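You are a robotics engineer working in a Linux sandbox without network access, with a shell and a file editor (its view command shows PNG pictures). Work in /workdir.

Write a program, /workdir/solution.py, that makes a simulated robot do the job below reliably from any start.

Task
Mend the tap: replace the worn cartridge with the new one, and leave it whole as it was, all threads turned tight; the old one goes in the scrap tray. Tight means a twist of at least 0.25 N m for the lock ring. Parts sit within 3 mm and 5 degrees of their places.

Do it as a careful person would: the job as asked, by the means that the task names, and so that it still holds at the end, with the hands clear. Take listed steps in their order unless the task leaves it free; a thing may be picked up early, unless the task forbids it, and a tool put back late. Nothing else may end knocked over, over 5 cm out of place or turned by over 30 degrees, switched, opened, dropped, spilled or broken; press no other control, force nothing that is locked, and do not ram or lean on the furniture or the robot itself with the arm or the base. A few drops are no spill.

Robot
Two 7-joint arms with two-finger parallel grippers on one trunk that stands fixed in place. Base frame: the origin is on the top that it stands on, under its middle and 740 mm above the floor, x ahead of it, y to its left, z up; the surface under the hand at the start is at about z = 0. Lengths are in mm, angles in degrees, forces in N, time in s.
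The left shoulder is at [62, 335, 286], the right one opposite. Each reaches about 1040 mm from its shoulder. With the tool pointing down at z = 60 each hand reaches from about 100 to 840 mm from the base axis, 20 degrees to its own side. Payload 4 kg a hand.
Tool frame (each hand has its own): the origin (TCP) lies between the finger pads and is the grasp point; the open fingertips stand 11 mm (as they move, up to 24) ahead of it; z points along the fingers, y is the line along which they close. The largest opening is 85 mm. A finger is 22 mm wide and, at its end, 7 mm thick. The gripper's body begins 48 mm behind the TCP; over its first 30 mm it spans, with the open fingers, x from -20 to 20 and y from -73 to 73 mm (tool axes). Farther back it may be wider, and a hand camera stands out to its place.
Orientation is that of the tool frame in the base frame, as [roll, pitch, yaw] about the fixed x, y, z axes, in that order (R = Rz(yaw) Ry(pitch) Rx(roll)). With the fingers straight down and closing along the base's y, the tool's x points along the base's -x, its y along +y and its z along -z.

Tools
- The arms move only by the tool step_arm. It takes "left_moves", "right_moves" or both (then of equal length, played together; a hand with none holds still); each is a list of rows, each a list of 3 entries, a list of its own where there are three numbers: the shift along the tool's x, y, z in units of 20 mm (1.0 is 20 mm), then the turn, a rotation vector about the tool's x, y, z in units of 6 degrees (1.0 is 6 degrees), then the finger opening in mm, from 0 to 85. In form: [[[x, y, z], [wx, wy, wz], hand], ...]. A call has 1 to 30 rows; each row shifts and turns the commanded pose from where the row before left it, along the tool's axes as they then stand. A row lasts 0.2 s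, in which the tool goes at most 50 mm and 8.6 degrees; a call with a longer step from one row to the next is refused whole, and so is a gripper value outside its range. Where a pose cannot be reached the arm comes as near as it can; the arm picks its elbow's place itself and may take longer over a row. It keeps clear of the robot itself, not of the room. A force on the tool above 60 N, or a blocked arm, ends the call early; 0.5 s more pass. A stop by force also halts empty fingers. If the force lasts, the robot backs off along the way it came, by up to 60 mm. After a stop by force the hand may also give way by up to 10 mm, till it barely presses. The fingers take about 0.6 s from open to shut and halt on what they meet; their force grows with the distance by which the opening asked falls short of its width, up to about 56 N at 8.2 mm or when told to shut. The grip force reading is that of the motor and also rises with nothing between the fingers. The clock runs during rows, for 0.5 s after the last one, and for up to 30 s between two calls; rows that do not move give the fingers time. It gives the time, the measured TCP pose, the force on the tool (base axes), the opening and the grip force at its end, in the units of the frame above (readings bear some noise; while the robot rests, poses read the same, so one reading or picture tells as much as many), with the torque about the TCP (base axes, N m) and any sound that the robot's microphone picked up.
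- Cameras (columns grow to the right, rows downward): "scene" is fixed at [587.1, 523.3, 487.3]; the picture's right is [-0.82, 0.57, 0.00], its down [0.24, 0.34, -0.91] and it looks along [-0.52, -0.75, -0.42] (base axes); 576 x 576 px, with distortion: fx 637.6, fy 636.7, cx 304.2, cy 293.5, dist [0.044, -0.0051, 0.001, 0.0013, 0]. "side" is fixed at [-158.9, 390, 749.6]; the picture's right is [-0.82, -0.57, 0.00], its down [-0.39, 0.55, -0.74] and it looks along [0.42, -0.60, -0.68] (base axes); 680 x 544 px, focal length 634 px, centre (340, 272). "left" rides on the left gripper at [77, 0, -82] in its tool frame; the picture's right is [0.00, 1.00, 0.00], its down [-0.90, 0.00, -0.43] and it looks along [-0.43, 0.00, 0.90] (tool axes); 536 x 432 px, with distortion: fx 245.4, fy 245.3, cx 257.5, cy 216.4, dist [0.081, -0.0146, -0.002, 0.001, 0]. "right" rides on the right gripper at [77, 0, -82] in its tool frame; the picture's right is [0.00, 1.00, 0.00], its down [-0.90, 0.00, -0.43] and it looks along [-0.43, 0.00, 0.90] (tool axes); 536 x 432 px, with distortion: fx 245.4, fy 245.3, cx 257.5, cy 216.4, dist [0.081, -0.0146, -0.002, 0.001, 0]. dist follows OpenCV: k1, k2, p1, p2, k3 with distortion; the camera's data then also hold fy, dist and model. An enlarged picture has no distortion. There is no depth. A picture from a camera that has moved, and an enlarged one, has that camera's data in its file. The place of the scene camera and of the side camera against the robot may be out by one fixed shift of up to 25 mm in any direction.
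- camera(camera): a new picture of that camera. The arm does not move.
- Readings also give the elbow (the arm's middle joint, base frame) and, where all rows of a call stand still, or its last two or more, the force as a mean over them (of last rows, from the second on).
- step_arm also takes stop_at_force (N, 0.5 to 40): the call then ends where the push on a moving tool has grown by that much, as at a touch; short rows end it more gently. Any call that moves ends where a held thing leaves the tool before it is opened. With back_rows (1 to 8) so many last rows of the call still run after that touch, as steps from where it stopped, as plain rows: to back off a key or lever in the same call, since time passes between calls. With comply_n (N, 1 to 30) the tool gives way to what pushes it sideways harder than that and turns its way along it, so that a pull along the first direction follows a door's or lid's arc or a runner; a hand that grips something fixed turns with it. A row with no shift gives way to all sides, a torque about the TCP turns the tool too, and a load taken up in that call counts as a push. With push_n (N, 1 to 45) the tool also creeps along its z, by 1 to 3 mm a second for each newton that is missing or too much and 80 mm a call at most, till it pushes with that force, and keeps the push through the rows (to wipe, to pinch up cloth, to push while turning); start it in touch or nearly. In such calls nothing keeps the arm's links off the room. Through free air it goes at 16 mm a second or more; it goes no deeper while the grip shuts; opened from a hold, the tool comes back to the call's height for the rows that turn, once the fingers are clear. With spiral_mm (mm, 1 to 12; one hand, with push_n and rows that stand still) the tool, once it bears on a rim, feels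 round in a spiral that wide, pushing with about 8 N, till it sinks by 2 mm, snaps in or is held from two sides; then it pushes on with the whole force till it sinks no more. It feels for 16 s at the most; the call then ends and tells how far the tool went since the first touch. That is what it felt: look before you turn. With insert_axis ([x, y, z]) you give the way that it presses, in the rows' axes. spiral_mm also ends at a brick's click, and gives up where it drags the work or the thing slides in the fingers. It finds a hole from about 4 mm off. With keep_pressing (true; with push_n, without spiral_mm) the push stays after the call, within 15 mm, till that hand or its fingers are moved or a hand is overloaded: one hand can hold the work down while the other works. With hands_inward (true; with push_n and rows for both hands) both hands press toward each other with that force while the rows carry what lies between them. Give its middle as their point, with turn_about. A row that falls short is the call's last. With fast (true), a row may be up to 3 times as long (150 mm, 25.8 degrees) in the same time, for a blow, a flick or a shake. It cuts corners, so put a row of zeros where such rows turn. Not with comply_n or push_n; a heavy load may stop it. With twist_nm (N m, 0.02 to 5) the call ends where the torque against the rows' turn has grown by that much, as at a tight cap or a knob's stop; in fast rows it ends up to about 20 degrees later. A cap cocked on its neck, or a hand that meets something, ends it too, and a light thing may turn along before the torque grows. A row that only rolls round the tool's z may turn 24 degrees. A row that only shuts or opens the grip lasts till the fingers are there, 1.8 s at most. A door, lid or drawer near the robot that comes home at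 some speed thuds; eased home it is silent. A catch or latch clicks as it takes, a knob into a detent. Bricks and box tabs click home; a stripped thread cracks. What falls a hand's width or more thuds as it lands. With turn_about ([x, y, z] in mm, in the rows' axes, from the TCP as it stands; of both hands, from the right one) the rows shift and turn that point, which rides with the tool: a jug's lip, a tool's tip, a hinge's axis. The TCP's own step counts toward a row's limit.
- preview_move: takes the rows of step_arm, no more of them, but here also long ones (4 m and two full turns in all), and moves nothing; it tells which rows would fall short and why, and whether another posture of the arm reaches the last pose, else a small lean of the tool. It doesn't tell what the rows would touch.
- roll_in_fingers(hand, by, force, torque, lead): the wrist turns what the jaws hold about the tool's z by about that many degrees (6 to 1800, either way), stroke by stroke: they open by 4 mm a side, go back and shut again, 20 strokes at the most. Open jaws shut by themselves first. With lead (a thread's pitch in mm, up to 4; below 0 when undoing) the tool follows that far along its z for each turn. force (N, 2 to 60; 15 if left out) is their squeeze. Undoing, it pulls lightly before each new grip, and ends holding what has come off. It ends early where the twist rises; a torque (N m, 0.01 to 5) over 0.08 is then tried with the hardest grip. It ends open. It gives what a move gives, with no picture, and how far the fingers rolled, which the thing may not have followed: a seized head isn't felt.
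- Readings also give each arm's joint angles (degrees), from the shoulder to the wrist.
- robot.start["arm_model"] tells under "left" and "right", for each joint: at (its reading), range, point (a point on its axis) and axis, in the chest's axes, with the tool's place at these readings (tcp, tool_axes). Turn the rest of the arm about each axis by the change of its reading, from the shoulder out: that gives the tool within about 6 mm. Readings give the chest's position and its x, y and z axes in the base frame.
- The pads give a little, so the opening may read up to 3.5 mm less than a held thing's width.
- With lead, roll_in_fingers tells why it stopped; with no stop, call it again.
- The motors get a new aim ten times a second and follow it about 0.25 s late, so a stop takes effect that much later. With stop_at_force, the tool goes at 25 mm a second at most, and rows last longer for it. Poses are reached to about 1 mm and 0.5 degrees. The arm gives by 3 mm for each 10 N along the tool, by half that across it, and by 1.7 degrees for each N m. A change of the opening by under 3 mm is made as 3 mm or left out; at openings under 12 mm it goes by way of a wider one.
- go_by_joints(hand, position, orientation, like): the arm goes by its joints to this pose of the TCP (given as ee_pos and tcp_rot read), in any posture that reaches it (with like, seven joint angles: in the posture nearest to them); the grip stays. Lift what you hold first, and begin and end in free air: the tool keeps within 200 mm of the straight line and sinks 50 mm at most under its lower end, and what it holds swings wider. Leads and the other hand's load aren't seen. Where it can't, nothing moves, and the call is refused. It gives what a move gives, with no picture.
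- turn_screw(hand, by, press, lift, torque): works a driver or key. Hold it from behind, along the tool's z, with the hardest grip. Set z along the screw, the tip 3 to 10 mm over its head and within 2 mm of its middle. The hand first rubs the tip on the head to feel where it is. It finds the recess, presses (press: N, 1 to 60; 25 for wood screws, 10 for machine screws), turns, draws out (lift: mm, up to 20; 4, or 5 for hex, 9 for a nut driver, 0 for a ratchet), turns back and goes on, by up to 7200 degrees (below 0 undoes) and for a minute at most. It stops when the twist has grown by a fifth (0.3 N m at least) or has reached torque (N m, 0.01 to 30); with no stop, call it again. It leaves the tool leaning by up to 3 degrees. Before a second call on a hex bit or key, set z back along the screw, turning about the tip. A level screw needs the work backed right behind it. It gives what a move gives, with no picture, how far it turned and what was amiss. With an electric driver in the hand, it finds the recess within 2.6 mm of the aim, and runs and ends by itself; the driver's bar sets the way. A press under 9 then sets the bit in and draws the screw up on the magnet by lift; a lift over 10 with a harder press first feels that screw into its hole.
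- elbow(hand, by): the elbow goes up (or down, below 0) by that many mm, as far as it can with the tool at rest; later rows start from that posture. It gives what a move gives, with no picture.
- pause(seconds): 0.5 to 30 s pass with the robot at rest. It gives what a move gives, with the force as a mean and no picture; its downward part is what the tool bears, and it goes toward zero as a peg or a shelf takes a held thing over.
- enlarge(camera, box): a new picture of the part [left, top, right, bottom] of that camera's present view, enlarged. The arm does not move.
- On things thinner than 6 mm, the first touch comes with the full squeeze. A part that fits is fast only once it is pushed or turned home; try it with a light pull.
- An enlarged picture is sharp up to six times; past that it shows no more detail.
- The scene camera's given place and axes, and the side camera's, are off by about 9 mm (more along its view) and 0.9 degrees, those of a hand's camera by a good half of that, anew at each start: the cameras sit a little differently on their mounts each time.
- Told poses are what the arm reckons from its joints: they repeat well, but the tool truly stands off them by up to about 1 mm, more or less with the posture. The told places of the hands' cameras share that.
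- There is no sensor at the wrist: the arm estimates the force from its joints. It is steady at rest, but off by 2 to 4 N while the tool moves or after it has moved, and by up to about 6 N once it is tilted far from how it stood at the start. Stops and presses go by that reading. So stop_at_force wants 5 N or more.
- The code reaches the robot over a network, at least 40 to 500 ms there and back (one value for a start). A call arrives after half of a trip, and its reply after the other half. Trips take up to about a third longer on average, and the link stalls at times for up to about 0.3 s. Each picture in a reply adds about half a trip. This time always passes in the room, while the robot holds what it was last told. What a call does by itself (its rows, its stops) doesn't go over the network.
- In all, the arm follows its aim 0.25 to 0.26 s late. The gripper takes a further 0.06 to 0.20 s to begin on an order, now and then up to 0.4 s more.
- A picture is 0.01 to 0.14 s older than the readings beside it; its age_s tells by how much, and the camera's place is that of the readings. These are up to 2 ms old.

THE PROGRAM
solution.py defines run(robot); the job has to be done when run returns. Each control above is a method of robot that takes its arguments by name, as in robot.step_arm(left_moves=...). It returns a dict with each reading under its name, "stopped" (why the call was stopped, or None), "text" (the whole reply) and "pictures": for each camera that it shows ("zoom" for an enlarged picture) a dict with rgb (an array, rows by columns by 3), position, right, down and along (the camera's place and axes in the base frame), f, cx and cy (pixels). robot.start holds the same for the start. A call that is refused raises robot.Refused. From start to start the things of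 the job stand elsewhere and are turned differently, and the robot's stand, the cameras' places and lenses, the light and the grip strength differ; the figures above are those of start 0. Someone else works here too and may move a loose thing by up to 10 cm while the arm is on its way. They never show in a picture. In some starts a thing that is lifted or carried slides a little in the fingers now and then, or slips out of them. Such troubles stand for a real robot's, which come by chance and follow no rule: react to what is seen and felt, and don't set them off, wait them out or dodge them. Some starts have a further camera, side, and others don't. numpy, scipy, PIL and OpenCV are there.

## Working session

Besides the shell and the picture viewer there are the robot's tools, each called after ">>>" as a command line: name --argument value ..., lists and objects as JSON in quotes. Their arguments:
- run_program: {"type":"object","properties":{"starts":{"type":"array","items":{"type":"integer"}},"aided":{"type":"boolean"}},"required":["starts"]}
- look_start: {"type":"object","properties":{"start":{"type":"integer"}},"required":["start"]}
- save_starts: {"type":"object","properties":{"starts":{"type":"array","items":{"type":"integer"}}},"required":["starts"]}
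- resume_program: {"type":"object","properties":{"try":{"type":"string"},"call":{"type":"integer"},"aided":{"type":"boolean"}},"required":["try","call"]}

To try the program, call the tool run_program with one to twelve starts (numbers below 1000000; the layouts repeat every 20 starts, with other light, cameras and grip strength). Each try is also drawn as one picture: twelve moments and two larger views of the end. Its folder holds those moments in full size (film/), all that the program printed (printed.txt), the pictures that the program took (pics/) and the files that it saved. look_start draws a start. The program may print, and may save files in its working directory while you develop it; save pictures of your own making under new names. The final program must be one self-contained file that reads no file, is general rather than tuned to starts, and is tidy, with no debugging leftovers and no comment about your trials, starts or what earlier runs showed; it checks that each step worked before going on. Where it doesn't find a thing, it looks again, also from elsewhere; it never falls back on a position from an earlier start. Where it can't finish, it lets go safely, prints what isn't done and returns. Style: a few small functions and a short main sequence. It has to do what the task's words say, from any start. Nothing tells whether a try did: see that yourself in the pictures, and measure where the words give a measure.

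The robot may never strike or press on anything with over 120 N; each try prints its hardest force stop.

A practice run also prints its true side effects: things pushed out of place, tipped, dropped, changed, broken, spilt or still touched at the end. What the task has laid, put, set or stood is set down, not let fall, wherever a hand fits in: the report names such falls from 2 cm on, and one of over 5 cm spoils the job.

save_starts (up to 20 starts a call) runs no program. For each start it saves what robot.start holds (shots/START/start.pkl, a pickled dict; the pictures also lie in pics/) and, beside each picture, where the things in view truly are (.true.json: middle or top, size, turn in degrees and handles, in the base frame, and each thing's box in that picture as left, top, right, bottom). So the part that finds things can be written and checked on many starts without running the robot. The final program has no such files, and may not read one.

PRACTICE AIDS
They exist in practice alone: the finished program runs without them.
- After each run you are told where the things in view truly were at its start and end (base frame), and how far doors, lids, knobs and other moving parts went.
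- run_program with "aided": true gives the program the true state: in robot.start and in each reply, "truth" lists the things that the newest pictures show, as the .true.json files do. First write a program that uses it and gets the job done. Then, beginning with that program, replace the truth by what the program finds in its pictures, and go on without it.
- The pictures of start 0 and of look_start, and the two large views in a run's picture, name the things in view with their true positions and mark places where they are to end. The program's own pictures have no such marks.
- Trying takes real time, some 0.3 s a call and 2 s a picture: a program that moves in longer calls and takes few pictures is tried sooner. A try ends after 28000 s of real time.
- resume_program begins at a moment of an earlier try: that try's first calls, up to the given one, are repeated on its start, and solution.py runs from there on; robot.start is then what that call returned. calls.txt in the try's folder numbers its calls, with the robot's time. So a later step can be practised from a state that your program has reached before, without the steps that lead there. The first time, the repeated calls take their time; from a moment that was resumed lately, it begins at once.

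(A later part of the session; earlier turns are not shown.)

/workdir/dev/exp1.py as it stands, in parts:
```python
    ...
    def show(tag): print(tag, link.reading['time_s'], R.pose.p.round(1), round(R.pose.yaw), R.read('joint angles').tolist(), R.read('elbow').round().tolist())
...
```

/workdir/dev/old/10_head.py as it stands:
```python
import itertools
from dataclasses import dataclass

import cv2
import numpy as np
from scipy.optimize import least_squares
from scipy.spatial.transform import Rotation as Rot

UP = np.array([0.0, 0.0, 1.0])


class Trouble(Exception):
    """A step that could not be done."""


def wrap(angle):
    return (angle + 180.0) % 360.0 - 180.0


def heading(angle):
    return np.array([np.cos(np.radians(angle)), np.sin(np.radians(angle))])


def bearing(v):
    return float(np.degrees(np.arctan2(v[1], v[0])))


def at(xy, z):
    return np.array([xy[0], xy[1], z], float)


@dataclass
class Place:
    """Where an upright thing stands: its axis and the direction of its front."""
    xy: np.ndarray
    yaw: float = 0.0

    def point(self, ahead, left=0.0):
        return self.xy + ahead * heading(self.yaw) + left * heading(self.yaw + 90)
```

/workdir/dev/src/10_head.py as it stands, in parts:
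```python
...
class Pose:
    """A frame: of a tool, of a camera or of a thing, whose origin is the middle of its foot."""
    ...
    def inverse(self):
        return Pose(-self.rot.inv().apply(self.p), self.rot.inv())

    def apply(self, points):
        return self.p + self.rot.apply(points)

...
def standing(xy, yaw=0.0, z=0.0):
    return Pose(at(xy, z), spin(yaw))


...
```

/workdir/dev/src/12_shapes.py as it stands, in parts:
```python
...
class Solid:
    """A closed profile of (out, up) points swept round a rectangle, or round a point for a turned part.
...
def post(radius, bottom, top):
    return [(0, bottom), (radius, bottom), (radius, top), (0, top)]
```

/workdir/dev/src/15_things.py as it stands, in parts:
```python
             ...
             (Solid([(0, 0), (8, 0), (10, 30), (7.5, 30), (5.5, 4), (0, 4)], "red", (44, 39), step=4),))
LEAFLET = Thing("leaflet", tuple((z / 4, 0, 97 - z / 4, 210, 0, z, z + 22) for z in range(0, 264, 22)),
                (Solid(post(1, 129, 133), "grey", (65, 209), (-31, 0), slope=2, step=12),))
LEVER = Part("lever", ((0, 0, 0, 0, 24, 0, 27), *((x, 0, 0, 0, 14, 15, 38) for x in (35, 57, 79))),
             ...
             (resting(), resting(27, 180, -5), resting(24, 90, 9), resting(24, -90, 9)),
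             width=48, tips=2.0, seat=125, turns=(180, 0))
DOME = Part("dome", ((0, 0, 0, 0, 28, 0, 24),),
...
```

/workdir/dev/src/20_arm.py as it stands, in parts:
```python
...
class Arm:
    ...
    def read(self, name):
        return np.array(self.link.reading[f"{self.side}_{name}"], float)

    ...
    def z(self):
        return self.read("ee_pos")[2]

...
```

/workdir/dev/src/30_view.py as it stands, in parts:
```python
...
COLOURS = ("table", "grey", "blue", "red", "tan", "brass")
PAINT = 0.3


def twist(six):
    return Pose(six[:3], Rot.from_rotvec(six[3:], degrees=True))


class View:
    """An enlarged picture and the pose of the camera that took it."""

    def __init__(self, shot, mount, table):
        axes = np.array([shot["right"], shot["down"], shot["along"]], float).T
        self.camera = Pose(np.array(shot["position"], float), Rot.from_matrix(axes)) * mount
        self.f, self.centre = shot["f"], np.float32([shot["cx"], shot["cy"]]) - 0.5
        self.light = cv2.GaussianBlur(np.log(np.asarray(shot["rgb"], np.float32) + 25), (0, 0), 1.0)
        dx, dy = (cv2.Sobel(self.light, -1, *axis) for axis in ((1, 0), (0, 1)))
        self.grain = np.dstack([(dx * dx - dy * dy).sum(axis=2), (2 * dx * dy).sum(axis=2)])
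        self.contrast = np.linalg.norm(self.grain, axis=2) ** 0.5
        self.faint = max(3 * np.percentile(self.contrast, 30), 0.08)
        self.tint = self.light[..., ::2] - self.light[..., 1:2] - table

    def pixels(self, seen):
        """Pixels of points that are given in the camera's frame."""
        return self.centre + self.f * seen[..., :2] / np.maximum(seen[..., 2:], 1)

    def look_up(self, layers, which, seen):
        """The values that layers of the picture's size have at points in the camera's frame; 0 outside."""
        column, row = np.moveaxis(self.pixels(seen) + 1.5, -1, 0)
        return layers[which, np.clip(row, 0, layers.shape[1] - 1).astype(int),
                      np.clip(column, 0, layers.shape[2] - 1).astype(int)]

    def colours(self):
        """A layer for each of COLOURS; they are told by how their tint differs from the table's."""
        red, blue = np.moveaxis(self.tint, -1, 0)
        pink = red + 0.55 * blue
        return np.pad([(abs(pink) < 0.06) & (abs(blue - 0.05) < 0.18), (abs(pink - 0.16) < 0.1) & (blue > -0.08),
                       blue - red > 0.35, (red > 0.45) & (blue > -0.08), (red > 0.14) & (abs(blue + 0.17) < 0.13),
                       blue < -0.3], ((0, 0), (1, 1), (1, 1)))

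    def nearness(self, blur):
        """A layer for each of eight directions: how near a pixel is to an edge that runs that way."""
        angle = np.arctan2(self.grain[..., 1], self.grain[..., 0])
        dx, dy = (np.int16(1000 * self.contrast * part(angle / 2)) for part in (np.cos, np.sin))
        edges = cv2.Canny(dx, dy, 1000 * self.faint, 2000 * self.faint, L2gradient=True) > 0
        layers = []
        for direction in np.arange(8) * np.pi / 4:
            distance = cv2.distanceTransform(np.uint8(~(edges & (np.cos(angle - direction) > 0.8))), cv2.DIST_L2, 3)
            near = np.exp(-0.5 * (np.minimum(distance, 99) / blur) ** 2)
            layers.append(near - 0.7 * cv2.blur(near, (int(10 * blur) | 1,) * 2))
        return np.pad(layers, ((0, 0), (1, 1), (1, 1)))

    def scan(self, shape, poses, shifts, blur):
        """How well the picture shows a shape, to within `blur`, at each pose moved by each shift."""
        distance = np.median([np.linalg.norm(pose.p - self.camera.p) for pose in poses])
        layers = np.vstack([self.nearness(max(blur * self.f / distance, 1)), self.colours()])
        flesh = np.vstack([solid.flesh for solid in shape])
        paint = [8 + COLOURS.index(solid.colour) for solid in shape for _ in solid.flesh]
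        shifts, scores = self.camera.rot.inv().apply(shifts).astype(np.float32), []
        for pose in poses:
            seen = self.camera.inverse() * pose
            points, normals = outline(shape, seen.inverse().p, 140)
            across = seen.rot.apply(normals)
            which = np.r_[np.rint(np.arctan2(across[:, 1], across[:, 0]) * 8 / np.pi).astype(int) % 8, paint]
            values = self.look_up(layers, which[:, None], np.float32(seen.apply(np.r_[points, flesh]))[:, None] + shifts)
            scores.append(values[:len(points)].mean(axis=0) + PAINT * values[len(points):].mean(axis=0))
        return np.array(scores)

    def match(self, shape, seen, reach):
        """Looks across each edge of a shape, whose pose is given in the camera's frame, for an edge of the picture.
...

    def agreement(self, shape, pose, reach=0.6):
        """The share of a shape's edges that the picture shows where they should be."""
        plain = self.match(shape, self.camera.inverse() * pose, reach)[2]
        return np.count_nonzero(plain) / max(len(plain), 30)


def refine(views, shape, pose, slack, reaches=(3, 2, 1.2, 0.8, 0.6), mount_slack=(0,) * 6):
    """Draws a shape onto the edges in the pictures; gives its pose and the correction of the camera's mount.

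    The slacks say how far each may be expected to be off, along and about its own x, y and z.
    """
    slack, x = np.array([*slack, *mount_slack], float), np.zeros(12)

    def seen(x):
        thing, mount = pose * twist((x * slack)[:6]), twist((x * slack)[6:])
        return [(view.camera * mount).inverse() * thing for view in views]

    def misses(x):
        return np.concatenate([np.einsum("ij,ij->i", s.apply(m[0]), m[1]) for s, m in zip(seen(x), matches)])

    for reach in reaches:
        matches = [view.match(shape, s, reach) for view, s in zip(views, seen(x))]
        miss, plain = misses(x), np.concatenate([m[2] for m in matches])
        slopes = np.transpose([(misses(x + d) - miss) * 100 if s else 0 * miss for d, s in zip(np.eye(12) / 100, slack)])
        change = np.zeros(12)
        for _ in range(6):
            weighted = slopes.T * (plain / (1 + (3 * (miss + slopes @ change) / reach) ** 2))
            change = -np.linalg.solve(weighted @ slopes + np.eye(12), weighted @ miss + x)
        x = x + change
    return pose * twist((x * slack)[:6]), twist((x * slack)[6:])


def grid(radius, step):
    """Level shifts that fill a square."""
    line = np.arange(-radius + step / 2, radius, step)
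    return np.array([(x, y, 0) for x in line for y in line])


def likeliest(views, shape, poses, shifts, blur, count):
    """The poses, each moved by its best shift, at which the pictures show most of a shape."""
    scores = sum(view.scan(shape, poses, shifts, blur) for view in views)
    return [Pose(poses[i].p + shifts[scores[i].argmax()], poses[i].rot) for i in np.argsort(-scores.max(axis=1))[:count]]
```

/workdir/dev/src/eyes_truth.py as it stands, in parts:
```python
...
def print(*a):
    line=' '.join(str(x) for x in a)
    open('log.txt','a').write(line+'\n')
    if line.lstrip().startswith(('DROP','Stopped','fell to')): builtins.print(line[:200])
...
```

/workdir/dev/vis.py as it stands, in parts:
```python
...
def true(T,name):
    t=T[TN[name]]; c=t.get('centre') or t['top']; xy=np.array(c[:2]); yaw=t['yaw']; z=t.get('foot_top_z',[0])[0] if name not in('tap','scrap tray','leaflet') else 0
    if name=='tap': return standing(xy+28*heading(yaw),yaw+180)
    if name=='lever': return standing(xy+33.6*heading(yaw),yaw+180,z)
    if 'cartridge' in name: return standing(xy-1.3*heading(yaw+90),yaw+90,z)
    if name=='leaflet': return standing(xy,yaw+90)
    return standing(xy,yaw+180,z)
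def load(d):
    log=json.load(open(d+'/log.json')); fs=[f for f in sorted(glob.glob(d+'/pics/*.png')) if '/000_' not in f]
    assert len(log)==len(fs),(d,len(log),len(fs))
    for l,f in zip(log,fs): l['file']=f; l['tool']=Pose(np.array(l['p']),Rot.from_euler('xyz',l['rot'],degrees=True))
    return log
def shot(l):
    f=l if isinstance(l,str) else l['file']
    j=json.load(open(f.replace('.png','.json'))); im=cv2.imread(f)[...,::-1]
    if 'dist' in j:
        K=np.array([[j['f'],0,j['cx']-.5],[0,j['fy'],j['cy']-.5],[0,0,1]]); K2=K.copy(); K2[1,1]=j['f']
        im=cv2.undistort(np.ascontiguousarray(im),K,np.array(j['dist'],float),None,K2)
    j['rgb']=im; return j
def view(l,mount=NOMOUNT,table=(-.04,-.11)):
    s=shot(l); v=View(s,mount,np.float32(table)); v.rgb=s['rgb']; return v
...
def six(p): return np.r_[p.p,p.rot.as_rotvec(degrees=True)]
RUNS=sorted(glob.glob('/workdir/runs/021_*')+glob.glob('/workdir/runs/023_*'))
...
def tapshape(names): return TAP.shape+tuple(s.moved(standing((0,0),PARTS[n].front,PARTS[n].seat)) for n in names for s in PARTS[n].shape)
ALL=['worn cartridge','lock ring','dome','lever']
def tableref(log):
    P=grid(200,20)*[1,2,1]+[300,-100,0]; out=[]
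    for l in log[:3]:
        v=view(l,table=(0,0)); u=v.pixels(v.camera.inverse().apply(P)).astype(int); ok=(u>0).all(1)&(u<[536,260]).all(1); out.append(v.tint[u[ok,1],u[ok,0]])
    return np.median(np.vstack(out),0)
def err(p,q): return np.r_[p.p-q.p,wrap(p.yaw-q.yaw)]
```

View /workdir/v/t.png

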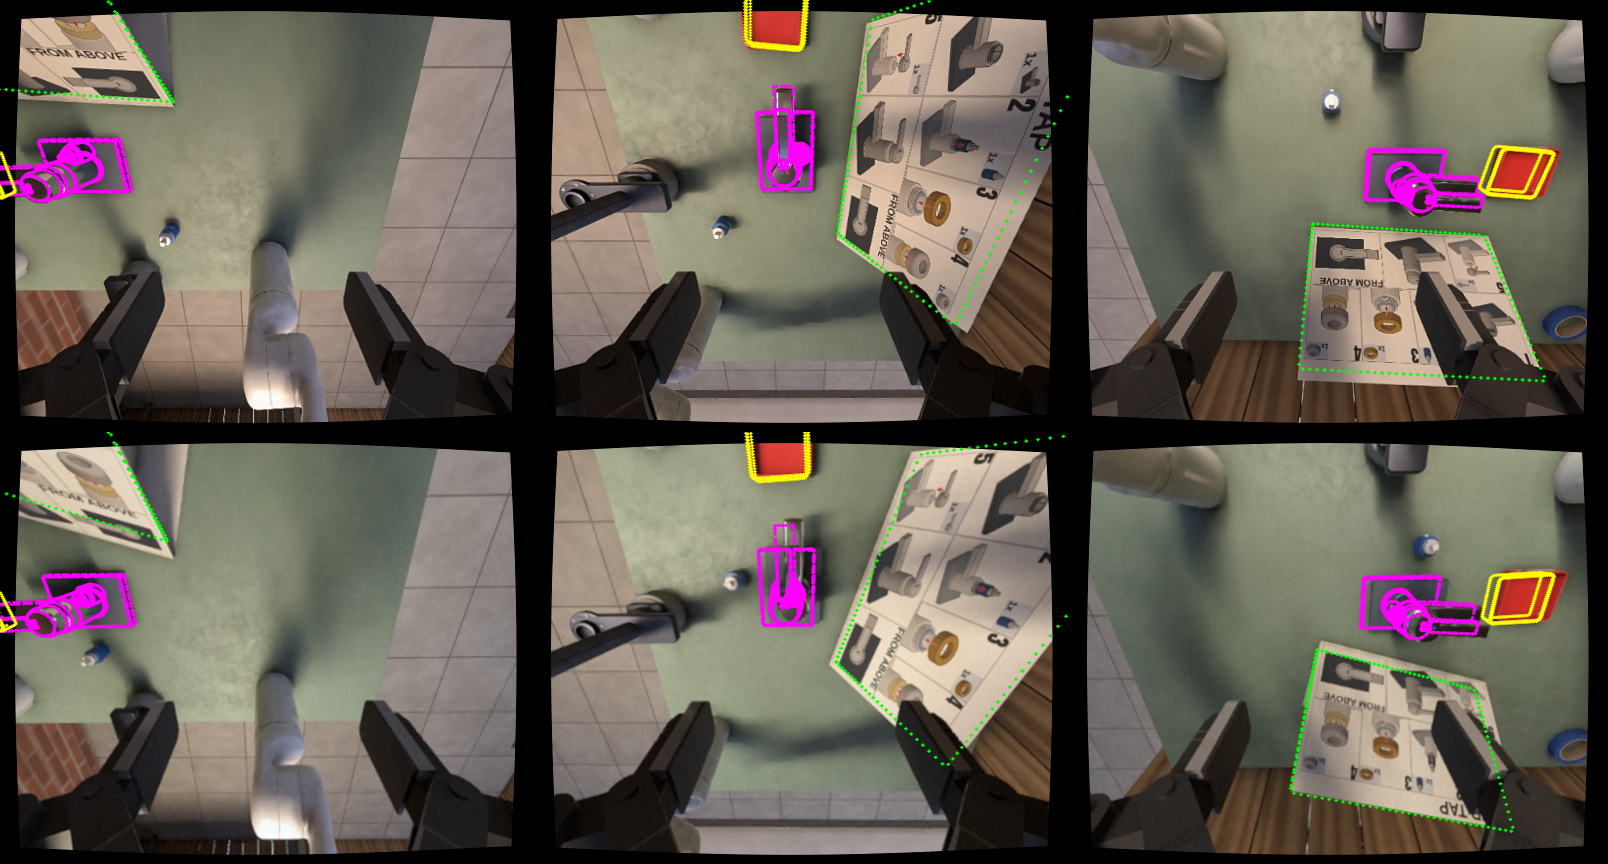

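```bash
cd /workdir; cat > v/g4.py <<'EOF'
import sys; sys.path.insert(0,'/workdir/dev')
from vis import *
from scipy.optimize import minimize
M=pickle.load(open('v/mounts.pkl','rb')); D=[]
for d in RUNS:
    log=load(d); ref=tableref(log); lf=true(log[3]['truth'],'leaflet')
    for l in log[:3]:
        v=view(l,twist(M[d][:6]),ref); c=v.colours()[1].astype(np.float32)[1:-1,1:-1]*(v.light[...,1]>4.3)
        e=v.contrast/(v.contrast+1); D.append((v,v.camera.inverse()*lf,cv2.GaussianBlur(e,(0,0),1.5)))
t=np.linspace(.03,.97,25)[:,None]
def f(x,k):
    x0,z0,x1,z1,w=x; C=np.array([[x0,-w,z0],[x0,w,z0],[x1,w,z1],[x1,-w,z1]]); P=np.vstack([C[i]+(C[(i+1)%4]-C[i])*t for i in range(4)]); s=0
    for v,seen,e in D:
        u=v.pixels(seen.apply(P)).astype(np.float32); ok=(u>[30,20]).all(1)&(u<[505,410]).all(1)
        s+=(cv2.remap(e,u[None],None,cv2.INTER_LINEAR)[0]*ok).sum()
    return -s
for x0 in ([-97,2,35,265,210],[-97,2,50,265,210],[-97,2,40,255,210],[-97,2,60,255,210]):
    r=minimize(f,x0,args=(0,),method='Nelder-Mead',options=dict(initial_simplex=np.r_[[x0],x0+5*np.eye(5)],xatol=.3,fatol=.5)); print(r.x,r.fun)
EOF
export OMP_NUM_THREADS=1 OPENBLAS_NUM_THREADS=1; python3 v/g4.py &
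cat > v/s2.py <<'EOF'
import sys; sys.path.insert(0,'/workdir/dev')
from vis import *
M=pickle.load(open('v/mounts.pkl','rb')); sh=tapshape(ALL); rng=np.random.default_rng(0); E=[]
for d in RUNS:
    log=load(d); ref=tableref(log); tap=true(log[3]['truth'],'tap'); t=time.time(); m0=twist(M[d][:6])
    extra=m0*twist(rng.normal(size=6)*[4.5,4.5,5.5,.4,.4,.4])   # a fresh, larger error
    V=[view(l,extra,ref) for l in log[:3]]
    p=likeliest(V,sh,[standing((x,y),a) for x in (200,400) for y in (-100,100) for a in range(0,360,12)],grid(100,10),7,1)[0]
    p,m1=refine(V,sh,p,(10,10,0,0,0,8),(20,15,15,10,10,7,5,4),(4,4,4,.4,.4,.4)); e1=err(p,tap); m1=extra*m1
    V=[view(l,m1,ref) for l in log if l['tag'].startswith('cal')]
    p,m2=refine(V,sh,p,(5,5,0,0,0,3),(10,8,6,5,4,3,2,1.5,1,.8,.6),(4,4,4,.4,.4,.4)); m2=m1*m2
    V=[view(l,m2,ref) for l in log if l['tag'].startswith('cal')]; E.append(six(m0.inverse()*m2))
    print(d[-3:],'true',six(extra.inverse()*m0)[:3].round(),'survey',e1[[0,1,3]].round(1),six(m0.inverse()*m1)[:3].round(),'cal',err(p,tap)[[0,1,3]].round(1),E[-1],np.round(np.mean([v.agreement(sh,p) for v in V]),2),round(time.time()-t,1))
print(np.mean(E,0),np.std(E,0))
EOF
python3 v/s2.py; wait
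```

```text
[-95.9    2.99  46.9  253.59 210.58] -2488.620361328125
[-95.99   3.01  54.9  264.46 210.66] -2718.8076171875
[-95.84   2.51  44.85 250.39 210.4 ] -2487.659423828125
[-95.87   3.02  54.85 264.5  210.61] -2718.685791015625
100 true [-1.  1. -4.] survey [-1.1 -1.1 -0.2] [-2.  1.  1.] cal [-0.9 -0.4 -0.2] [-0.02  0.04 -1.11 -0.04  0.02 -0.06] 0.8 7.3
101 true [-6. -4.  4.] survey [-0.9  0.3 -0.4] [-1. -0.  2.] cal [-0.4  0.4 -0.9] [ 0.72  0.49  0.22  0.01 -0.27  0.29] 0.81 6.5
102 true [10.  1.  7.] survey [-3.5  0.3  0.4] [-8. -3.  3.] cal [-1.1 -0.8  0.7] [-0.14  0.33  0.39  0.13  0.07 -0.44] 0.8 6.7
103 true [-2. -5.  1.] survey [ 1.5 -0.8 -0.6] [2. 1. 2.] cal [ 1.  -0.3 -0. ] [ 1.21 -0.14  1.05 -0.13 -0.44  0.38] 0.79 6.3
104 true [-4. -0.  4.] survey [-0.8 -1.5 -0.8] [-1.  0. -1.] cal [-1.2 -0.4 -0.1] [ 0.48 -0.43 -1.29 -0.2  -0.15  0.37] 0.76 6.3
105 true [5. 1. 1.] survey [-1.7  0.1 -0.5] [-3. -1.  2.] cal [-1.   0.4 -0.2] [ 0.24 -0.04 -0.55 -0.07 -0.08  0.13] 0.82 6.8
106 true [ 3.  1. -4.] survey [-0.9 -1.1 -0.5] [0. 1. 1.] cal [-0.8 -0.2 -0.2] [ 0.34 -0.16 -0.64 -0.12 -0.12  0.28] 0.81 6.8
107 true [-6. -3. -2.] survey [-1.8  2.  -0.9] [-2. -0.  5.] cal [-1.   0.6 -0.6] [ 0.3   0.2   0.1  -0.02 -0.14  0.36] 0.77 6.2
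108 true [-8. -6. -2.] survey [-0.4 -1.  -0.3] [-2. -1.  0.] cal [-0.2 -0.4  0.2] [-0.01 -0.18 -1.03 -0.09  0.01 -0.02] 0.78 6.5
110 true [ 6. -2. -2.] survey [-1.2 -1.1  0. ] [-3. -2.  0.] cal [-0.6 -0.3  0.1] [-0.03 -0.   -0.85 -0.04  0.02 -0.01] 0.78 6.3
112 true [  2.   5. -10.] survey [ 0.5 -0.5 -1.1] [-2. -4.  1.] cal [ 0.1 -0.1 -0.4] [ 0.25  0.11 -0.64 -0.06 -0.08  0.18] 0.83 6.0
115 true [-7. -6. -4.] survey [ 134.5 -197.7    0.3] [-4.  6. 58.] cal [ 131.9 -197.6    1.3] [-2.46  6.87 57.97  0.76  0.82 -1.49] 0.02 6.6
109 true [ -5.   3. -10.] survey [-1.2 -0.5  0. ] [-3. -0. -0.] cal [-0.5 -0.5 -0.5] [ 0.15 -0.03 -1.16 -0.07 -0.02  0.02] 0.79 6.7
111 true [-0. -9. -1.] survey [ 0.6 -0.  -0.2] [-2. -1.  2.] cal [ 0.4  0.8 -0.3] [ 0.35 -0.43 -0.69 -0.22 -0.11  0.28] 0.81 6.3
113 true [ 6. -3. -3.] survey [-0.2 -1.4 -0.3] [0. 2. 2.] cal [ 0.  -0.5 -0. ] [ 0.08  0.21 -0.28  0.05 -0.03 -0.1 ] 0.78 6.6
114 true [ 1. -7.  2.] survey [-0.1 -0.8 -0.4] [-1.  1.  2.] cal [ 0.2 -0.4 -0.5] [ 0.59 -0.03  0.49 -0.15 -0.24  0.32] 0.79 6.7
116 true [-1.  3.  7.] survey [ 0.7 -0.5 -0.4] [ 0. -1. -0.] cal [0.8 0.4 0. ] [ 0.18 -0.19 -1.06 -0.08 -0.01 -0.05] 0.8 6.7
117 true [ 1.  5. -5.] survey [-1.2 -1.3 -0.5] [-4. -2. -0.] cal [-0.3 -0.8  0.1] [-0.04 -0.05 -0.27 -0.03  0.02 -0.02] 0.82 6.5
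118 true [10. -2.  3.] survey [ 0.6 -0.9 -1.6] [-0. -5.  0.] cal [ 0.5 -0.8 -0.1] [ 0.63 -0.04 -0.1  -0.11 -0.23  0.24] 0.81 6.7
119 true [-3.  3. -8.] survey [-0.6 -1.9 -0.9] [-4. -6.  1.] cal [-0.9 -0.3 -0.2] [-0.11  0.1  -0.23 -0.01  0.03 -0.06] 0.81 6.7
120 true [-4. -4. -0.] survey [ 0.5 -0.9 -0.1] [-2. -0.  0.] cal [ 0.6 -0.4 -0.3] [ 0.14 -0.1  -0.71 -0.07 -0.04  0.07] 0.82 6.4
122 true [ 6. -1.  3.] survey [ 1.3 -1.1 -0.4] [ 1. -6. -3.] cal [0.9 0.9 0.2] [ 0.3  -0.53  0.1  -0.14 -0.12  0.02] 0.76 7.0
130 true [-2. -6.  0.] survey [ 0.8 -1.4 -0.6] [-2. -2.  0.] cal [ 0.7 -0.8 -0.2] [ 0.41  0.08 -0.46 -0.03 -0.14  0.12] 0.79 7.1
135 true [11. -6. -2.] survey [ 0.9 -1.8 -0.8] [-1. -2.  3.] cal [ 0.4 -0.2  0. ] [ 0.23 -0.22 -0.51 -0.1  -0.06  0.05] 0.79 6.2
[ 0.16  0.24  2.03 -0.03 -0.05  0.04] [ 0.62  1.4  11.68  0.18  0.22  0.37]
```

```bash
cd /workdir; python3 - <<'EOF'
p='/workdir/dev/src/15_things.py'; s=open(p).read()
s=s.replace('''tuple((z / 4, 0, 97 - z / 4, 210, 0, z, z + 22) for z in range(0, 264, 22)),
                (Solid(post(1, 129, 133), "grey", (65, 209), (-31, 0), slope=2, step=12),))''','''tuple((0.28 * z, 0, 97 - 0.28 * z, 211, 0, z, z + 22) for z in range(0, 264, 22)),
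                (Solid(post(1, 130, 134), "grey", (75, 209.5), (-20.5, 0), slope=1.73, step=12),))''')
s=s.replace("seat=125, turns=(180, 0))","seat=125, turns=(180, 0, 150, 210, 30, 330))")
open(p,'w').write(s)
p='/workdir/dev/src/30_view.py'; s=open(p).read()
s=s.replace('''def twist(six):
    return Pose(six[:3], Rot.from_rotvec(six[3:], degrees=True))
''','''def twist(six):
    return Pose(six[:3], Rot.from_rotvec(six[3:], degrees=True))


def camera_pose(shot):
    axes = np.array([shot["right"], shot["down"], shot["along"]], float).T
    return Pose(np.array(shot["position"], float), Rot.from_matrix(axes))
''')
s=s.replace('''        axes = np.array([shot["right"], shot["down"], shot["along"]], float).T
        self.camera = Pose(np.array(shot["position"], float), Rot.from_matrix(axes)) * mount
''','''        self.camera = camera_pose(shot) * mount
''')
a=s.index('    def agreement('); b=s.index('def refine(')
s=s[:a]+'''    def agreement(self, shape, pose, reach):
        """From 0 to 1: how much of a shape's edges and colours the picture shows where they should be."""
        seen = self.camera.inverse() * pose
        plain = self.match(shape, seen, reach)[2]
        flesh, paint = paint_of(shape)
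        coloured = self.look_up(self.colours, paint, seen.apply(flesh)).mean()
        return np.count_nonzero(plain) / max(len(plain), 60) * min(0.3 + 1.4 * coloured, 1)


'''+s[b:]
s=s.replace('''        self.tint = self.light[..., ::2] - self.light[..., 1:2] - table
''','''        self.tint = self.light[..., ::2] - self.light[..., 1:2]
        self.colours = colour_layers(self.tint - table)
''').replace("self.light = ","light = ").replace("self.light","light")
a=s.index('    def colours(self)'); b=s.index('    def nearness(')
s=s[:a]+s[b:]
s=s.replace('''class View:''','''def colour_layers(tint):
    """A mask for each of COLOURS, from how far the tint is redder and bluer than the table's."""
    red, blue = np.moveaxis(tint, -1, 0)
    pink = red + 0.55 * blue
    return np.pad([(abs(pink) < 0.06) & (abs(blue - 0.05) < 0.18), (abs(pink - 0.16) < 0.1) & (blue > -0.08),
                   blue - red > 0.35, (red > 0.45) & (blue > -0.08), (red > 0.14) & (abs(blue + 0.17) < 0.13),
                   blue < -0.3], ((0, 0), (1, 1), (1, 1)))


def paint_of(shape):
    """Points inside a shape and the colours that they show."""
    return (np.vstack([solid.flesh for solid in shape]),
            np.array([COLOURS.index(solid.colour) for solid in shape for _ in solid.flesh]))


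class View:''')
s=s.replace("self.colours()])","self.colours])").replace('''        flesh = np.vstack([solid.flesh for solid in shape])
        paint = [8 + COLOURS.index(solid.colour) for solid in shape for _ in solid.flesh]
''','''        flesh, paint = paint_of(shape)
''').replace("% 8, paint]","% 8, 8 + paint]").replace("PAINT * values","0.3 * values").replace("PAINT = 0.3\n","")
s=s.replace('''    The slacks say how far each may be expected to be off, along and about its own x, y and z.''','''    The slacks say how far each may be off, along and about x, y and z of the base and of the camera.''')
s=s.replace('''    def seen(x):
        thing, mount = pose * twist((x * slack)[:6]), twist((x * slack)[6:])
        return''','''    def changed(x):
        change = twist((x * slack)[:6])
        return Pose(pose.p + change.p, change.rot * pose.rot), twist((x * slack)[6:])

    def seen(x):
        thing, mount = changed(x)
        return''').replace("    return pose * twist((x * slack)[:6]), twist((x * slack)[6:])\n","    return changed(x)\n")
a=s.index('def likeliest(')
s=s[:a]+'''def locate(views, shape, poses, shifts, step, slack, count=5, **mount):
    """Tries every pose with every shift and refines the likeliest; gives (agreement, pose, mount), the best first."""
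    scores = sum(view.scan(shape, poses, shifts, 0.75 * step) for view in views)
    found = []
    for i in np.argsort(-scores.max(axis=1))[:count]:
        pose = Pose(poses[i].p + shifts[scores[i].argmax()], poses[i].rot)
        reaches = step * np.array([1.5, 1.2, 0.9, 0.6, 0.4, 0.3])
        pose, change = refine(views, shape, pose, slack, reaches, **mount)
        seen = pose if not mount else None
        found.append((np.mean([view.agreement(shape, pose, reaches[-1]) for view in views]), pose, change))
    return sorted(found, key=lambda f: -f[0])
'''
open(p,'w').write(s)
EOF
sed -n '/^def refine/,$p' dev/src/30_view.py
```

```text
def refine(views, shape, pose, slack, reaches=(3, 2, 1.2, 0.8, 0.6), mount_slack=(0,) * 6):
    """Draws a shape onto the edges in the pictures; gives its pose and the correction of the camera's mount.

    The slacks say how far each may be off, along and about x, y and z of the base and of the camera.
    """
    slack, x = np.array([*slack, *mount_slack], float), np.zeros(12)

    def changed(x):
        change = twist((x * slack)[:6])
        return Pose(pose.p + change.p, change.rot * pose.rot), twist((x * slack)[6:])

    def seen(x):
        thing, mount = changed(x)
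        return [(view.camera * mount).inverse() * thing for view in views]

    def misses(x):
        return np.concatenate([np.einsum("ij,ij->i", s.apply(m[0]), m[1]) for s, m in zip(seen(x), matches)])

    for reach in reaches:
        matches = [view.match(shape, s, reach) for view, s in zip(views, seen(x))]
        miss, plain = misses(x), np.concatenate([m[2] for m in matches])
        slopes = np.transpose([(misses(x + d) - miss) * 100 if s else 0 * miss for d, s in zip(np.eye(12) / 100, slack)])
        change = np.zeros(12)
        for _ in range(6):
            weighted = slopes.T * (plain / (1 + (3 * (miss + slopes @ change) / reach) ** 2))
            change = -np.linalg.solve(weighted @ slopes + np.eye(12), weighted @ miss + x)
        x = x + change
    return changed(x)


def grid(radius, step):
    """Level shifts that fill a square."""
    line = np.arange(-radius + step / 2, radius, step)
    return np.array([(x, y, 0) for x in line for y in line])


def locate(views, shape, poses, shifts, step, slack, count=5, **mount):
    """Tries every pose with every shift and refines the likeliest; gives (agreement, pose, mount), the best first."""
    scores = sum(view.scan(shape, poses, shifts, 0.75 * step) for view in views)
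    found = []
    for i in np.argsort(-scores.max(axis=1))[:count]:
        pose = Pose(poses[i].p + shifts[scores[i].argmax()], poses[i].rot)
        reaches = step * np.array([1.5, 1.2, 0.9, 0.6, 0.4, 0.3])
        pose, change = refine(views, shape, pose, slack, reaches, **mount)
        seen = pose if not mount else None
        found.append((np.mean([view.agreement(shape, pose, reaches[-1]) for view in views]), pose, change))
    return sorted(found, key=lambda f: -f[0])
```

```bash
cd /workdir; ls; ls dev dev/src; wc -l dev/src/* dev/*.py; cat dev/build_truth.sh; cat dev/src/10_head.py dev/src/12_shapes.py dev/src/15_things.py
```

```text
dev
pics
runs
shots
solution.py
start0
v
dev:
base_solution.py
build_truth.sh
bundle.py
exp1.py
fake.py
kin.py
lib0.py
mk.sh
old
src
tail_truth.py
tile.py
vis.py

dev/src:
10_head.py
12_shapes.py
15_things.py
20_arm.py
30_view.py
50_job.py
eyes_truth.py
    92 dev/src/10_head.py
    82 dev/src/12_shapes.py
    83 dev/src/15_things.py
   184 dev/src/20_arm.py
   166 dev/src/30_view.py
   462 dev/src/50_job.py
    88 dev/src/eyes_truth.py
   479 dev/base_solution.py
    96 dev/bundle.py
    28 dev/exp1.py
    87 dev/fake.py
    24 dev/kin.py
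    65 dev/lib0.py
     8 dev/tail_truth.py
    15 dev/tile.py
    55 dev/vis.py
  2014 total
cd /workdir; cat dev/src/10_head.py dev/src/15_things.py dev/src/20_arm.py dev/src/eyes_truth.py dev/src/50_job.py dev/tail_truth.py > solution.py
"""Mends a mixer tap: takes it apart, scraps the worn cartridge and rebuilds it round the new one.

The right hand does the work and finds everything with its own camera. The left hand holds
the tap down when a pull would lift it. Lengths are in mm, angles in degrees, forces in N.
"""
import itertools
from contextlib import suppress
from copy import copy
from dataclasses import dataclass

import cv2
import numpy as np
from scipy.spatial.transform import Rotation as Rot

UP = np.array([0.0, 0.0, 1.0])


class Trouble(Exception):
    """A step that could not be done."""


class Dropped(Trouble):
    """The part in the hand has slipped out."""


def wrap(angle):
    return (angle + 180.0) % 360.0 - 180.0


def heading(angle):
    return np.array([np.cos(np.radians(angle)), np.sin(np.radians(angle))])


def bearing(v):
    return float(np.degrees(np.arctan2(v[1], v[0])))


def at(xy, z):
    return np.array([xy[0], xy[1], z], float)


def spin(yaw):
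    return Rot.from_euler("z", yaw, degrees=True)


@dataclass(frozen=True)
class Pose:
    """A frame: of a tool, of a camera or of a thing, whose origin is the middle of its foot."""
    p: np.ndarray
    rot: Rot

    def __mul__(self, other):
        return Pose(self.p + self.rot.apply(other.p), self.rot * other.rot)

    def inverse(self):
        return Pose(-self.rot.inv().apply(self.p), self.rot.inv())

    def apply(self, points):
        return self.p + self.rot.apply(points)

    def raised(self, by):
        return Pose(self.p + by * UP, self.rot)

    def level(self, z):
        return Pose(at(self.p, z), self.rot)

    def backed(self, by):
        return Pose(self.apply(-by * UP), self.rot)

    def off(self, other):
        """How far two poses are apart, a degree counting as a millimetre."""
        return max(np.linalg.norm(self.p - other.p), np.degrees((self.rot.inv() * other.rot).magnitude()))

    @property
    def yaw(self):
        return bearing(self.rot.apply([1, 0, 0]))


def standing(xy, yaw=0.0, z=0.0):
    return Pose(at(xy, z), spin(yaw))


def downward(yaw, lean=0.0):
    """Fingers down and the camera on the side `yaw`, to which the wrist leans by `lean`."""
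    return spin(yaw) * Rot.from_euler("xy", [180, lean], degrees=True)


def yaw_and_tilt(rot):
    back = -rot.apply(UP)
    axis = np.cross(UP, back)
    tilt = axis / max(np.linalg.norm(axis), 1e-9) * np.arccos(np.clip(back[2], -1, 1))
    return bearing((Rot.from_rotvec(-tilt) * rot).apply([1, 0, 0])), tilt


# ---------------------------------------------------------------- shapes

class Solid:
    """A closed profile of (out, up) points swept round a rectangle, or round a point for a turned part.

    `half` gives the rectangle's half sides, `slope` its rise along x, `step` the spacing of edge points.
    """

    def __init__(self, profile, colour=None, half=(0, 0), middle=(0, 0), slope=0.0, step=2.0):
        profile = np.array(profile, float)
        self.colour, self.half, self.slope = colour, np.array(half), slope
        self.origin, self.axes = at(middle, profile[:, 1].min() - 1), np.eye(3)
        profile[:, 1] -= self.origin[2]
        width, height = profile.max(axis=0)
        section = np.zeros((int(4 * height) + 8, int(4 * width) + 8), np.uint8)
        cv2.fillPoly(section, [np.rint(4 * profile).astype(np.int32)], 1)
        self.section = cv2.erode(section, np.ones((3, 3))) > 0
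        self.edges = self.edge_points(profile, step)
        size = self.half + width
        trial = self.placed(np.random.default_rng(0).uniform([*-size, 0], [*size, height], (600, 3)))
        self.flesh = trial[self.holds(trial)][:40 if colour else 0]

    def placed(self, points):
        return self.origin + points + self.slope * points[..., :1] * UP

    def moved(self, pose):
        other = copy(self)
        other.origin, other.axes = pose.apply(self.origin), pose.rot.as_matrix() @ self.axes
        other.flesh, other.edges = pose.apply(self.flesh), self.edges @ pose.rot.as_matrix().T
        other.edges[:, 0] += pose.p
        return other

    def holds(self, points):
        x, y, z = np.moveaxis((points - self.origin) @ self.axes, -1, 0)
        out = np.hypot(np.maximum(np.abs(x) - self.half[0], 0), np.maximum(np.abs(y) - self.half[1], 0))
        rows, columns = self.section.shape
        return self.section[np.clip(4 * (z - self.slope * x) + 0.5, 0, rows - 1).astype(int),
                            np.minimum(4 * out + 0.5, columns - 1).astype(int)]

    def edge_points(self, profile, step):
        """Points on the edges of its faces: place, direction and the normals of the two faces that meet there."""
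        n = 13 if profile[:, 0].max() > 2 else 2
        angles = np.concatenate([np.linspace(a, a + 90, n) for a in range(0, 360, 90)])
        corners = np.repeat([[1, 1], [-1, 1], [-1, -1], [1, -1]], n, axis=0) * self.half
        flat = corners + profile[:, None, :1] * heading(angles).T
        grid = self.placed(np.dstack([flat, np.repeat(profile[:, 1:], 4 * n, axis=1)]))
        run = np.roll(profile, -1, axis=0) - profile
        outward = heading((angles + np.r_[angles[1:], 360]) / 2).T
        normals = np.dstack([run[:, None, 1:] * outward, np.repeat(-run[:, :1], 4 * n, axis=1)])
        normals[..., 0] -= self.slope * normals[..., 2]
        normals /= np.linalg.norm(normals, axis=-1, keepdims=True)
        edges = np.vstack([np.stack([grid, np.roll(grid, -1, way) - grid, normals, np.roll(normals, 1, 1 - way)], 2)
                           [profile[:, 0] > 0] for way in (1, 0)]).reshape(-1, 4, 3)
        length = np.linalg.norm(edges[:, 1], axis=1)
        ends = np.cumsum(length)
        marks = np.arange(step / 2, ends[-1], step)
        i = np.searchsorted(ends, marks)
        points = edges[i]
        points[:, 1] /= length[i, None]
        points[:, 0] += points[:, 1] * (marks - ends[i] + length[i])[:, None]
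        return points


def outline(shape, eye, most=2000):
    """The edge points of some solids that show from `eye`, each with the normal of the plane through edge and eye."""
    edges = np.vstack([solid.edges for solid in shape])
    facing = np.einsum("ij,ikj->ik", eye - edges[:, 0], edges[:, 2:]) > 0
    sharp = np.einsum("ij,ij->i", edges[:, 2], edges[:, 3]) < 0.85
    edges = edges[(facing[:, 0] != facing[:, 1]) | (sharp & facing[:, 0])]
    edges = edges[np.linspace(0, len(edges) - 1, min(most, len(edges))).astype(int)]
    rays = eye - edges[:, 0]
    rays /= np.linalg.norm(rays, axis=1, keepdims=True)
    way = edges[:, :1] + rays[:, None] * np.r_[0.8, 1.6, 3, 5, 8:40:4, 40:160:10][:, None]
    shown = ~np.any([solid.holds(way).any(axis=1) for solid in shape], axis=0)
    shown &= np.abs(np.einsum("ij,ij->i", edges[:, 1], rays)) < 0.95
    return edges[shown, 0], np.cross(edges[shown, 1], rays[shown])


def post(radius, bottom, top):
    return [(0, bottom), (radius, bottom), (radius, top), (0, top)]


# ---------------------------------------------------------------- the things

def resting(height=0.0, roll=0.0, pitch=0.0):
    return Pose(height * UP, Rot.from_euler("xy", [roll, pitch], degrees=True))


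@dataclass(frozen=True, eq=False)
class Thing:
    """Its origin is the middle of its foot; its x axis points to the spout, the handle or the rib.

    `blocks` enclose it; each is x, y, half length, half width, rounding, bottom, top.
    `shape` is what it looks like, `rests` are the ways in which it can lie on the table.
    """
    name: str
    blocks: tuple
    shape: tuple = ()
    rests: tuple = (resting(),)


@dataclass(frozen=True, eq=False)
class Part(Thing):
    width: float = 0.0      # between the fingers
    tips: float = 0.0       # height of the fingertips over its foot when it is held
    seat: float = 0.0       # height of its foot in the tap
    front: float = 0.0      # direction of its x axis in the tap
    turns: tuple = ()       # sides on which the camera may be when it is held


def cartridge(name, colour):
    return Part(name, ((0, 0, 0, 0, 20, 0, 21), (0, 0, 0, 0, 20, 21, 42), (0, 0, 0, 0, 12, 42, 71)),
                (Solid(post(17.5, 1.4, 40.5), colour), Solid(post(12, 40.5, 54.5)),
                 Solid(post(0.8, 54.5, 70.7), half=(3.7, 3.7), step=1),
                 Solid(post(0.6, 4, 39), half=(1.5, 2.6), middle=(17.9, 0))),
                (resting(), resting(17.5, 90)), width=10, tips=56.5, seat=70, front=-90, turns=(0, 90, 270, 180))


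ANY_SIDE = tuple(range(0, 360, 30))
TRUNK = Thing("trunk", ((0, 0, 0, 0, 57, 0, 50), (-22, 0, 92, 24, 10, 0, 118),
                        (60, 330, 0, 0, 52, 0, 330), (60, -330, 0, 0, 52, 0, 330),
                        *((-0.27 * (z - 110), 0, 0, 0, 24, z - 25, z + 25) for z in range(135, 800, 50))))
TAP = Thing("tap", ((5, 0, 77, 54, 0, 0, 18), (0, 0, 0, 0, 30, 0, 110), (64, 0, 64, 17, 0, 45, 92)),
            (Solid([(0, 0), (1.5, 0), (1.5, 16.5), (0.01, 18), (0, 18)], "grey", (75.5, 52.5), (5, 0), step=4),
             Solid([(0, 18), (31, 18), (31, 20.7), (28, 21.7), (28, 97.8), (22, 99.3), (22, 110.6), (18.7, 110.6),
                    (18.7, 70), (0, 70)]),
             Solid(post(1, 62, 79.5), half=(47.5, 14.3), middle=(73.5, 0), slope=0.21, step=4)))
TRAY = Thing("scrap tray", ((0, 0, 55, 55, 0, 0, 30),),
             (Solid([(0, 0), (8, 0), (10, 30), (7.5, 30), (5.5, 4), (0, 4)], "red", (44, 39), step=4),))
LEAFLET = Thing("leaflet", tuple((0.28 * z, 0, 97 - 0.28 * z, 211, 0, z, z + 22) for z in range(0, 264, 22)),
                (Solid(post(1, 130, 134), "grey", (75, 209.5), (-20.5, 0), slope=1.73, step=12),))
LEVER = Part("lever", ((0, 0, 0, 0, 24, 0, 27), *((x, 0, 0, 0, 14, 15, 38) for x in (35, 57, 79))),
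             (Solid([(0, 1), (24, 1), (24, 18), (21, 25.2), (0, 25.2)], "grey"),
              Solid(post(1, 22, 29.7), "grey", (36, 8.55), (53.7, 0), slope=0.13),
              *(Solid(post(2.65, 24.5, 25.8), middle=(9, y), step=1) for y in (4, -4))),
             (resting(), resting(27, 180, -5), resting(24, 90, 9), resting(24, -90, 9)),
             width=48, tips=2.0, seat=125, turns=(180, 0, 150, 210, 30, 330))
DOME = Part("dome", ((0, 0, 0, 0, 28, 0, 24),),
            (Solid([(26, -0.9), (28, -0.9), (28, 12), (27.3, 20.2), (24.8, 22.3), (21, 23.7), (13.9, 24.3),
                    (13.9, 19.3), (26, 18.3)], "grey"),),
            (resting(), resting(24, 180), resting(28, 90)), width=56, tips=3.0, seat=98, turns=ANY_SIDE)
RING = Part("lock ring", ((0, 0, 0, 0, 25, 0, 15),),
            (Solid([(22, -0.5), (25.15, -0.5), (25.15, 13.6), (24.5, 15), (13.3, 15), (13.3, 11), (22, 11)], "brass"),),
            (resting(), resting(15, 180), resting(25, 90)), width=50, tips=2.0, seat=100, turns=ANY_SIDE)
NEW, WORN = cartridge("new cartridge", "blue"), cartridge("worn cartridge", "tan")


def gaps(balls, thing, pose):
    """How far each ball (x, y, z, radius) is from a thing."""
    b = np.array(thing.blocks, float)[:, None, :]
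    local = pose.inverse().apply(balls[:, :3])
    flat = np.linalg.norm(np.maximum(np.abs(local[:, :2] - b[..., :2]) - b[..., 2:4], 0), axis=-1) - b[..., 4]
    high = np.maximum(b[..., 5] - local[:, 2], local[:, 2] - b[..., 6])
    return np.hypot(np.maximum(flat, 0), np.maximum(high, 0)).min(axis=0) - balls[:, 3]


def part_balls(part, pose):
    b = np.array(part.blocks, float)
    return np.c_[pose.apply(np.c_[b[:, :2], b[:, 5:].mean(axis=1)]), np.hypot(b[:, 4], (b[:, 6] - b[:, 5]) / 2)]


def apart(balls, others):
    return (np.linalg.norm(balls[:, None, :3] - others[:, :3], axis=-1) - balls[:, 3:] - others[:, 3]).min()
```

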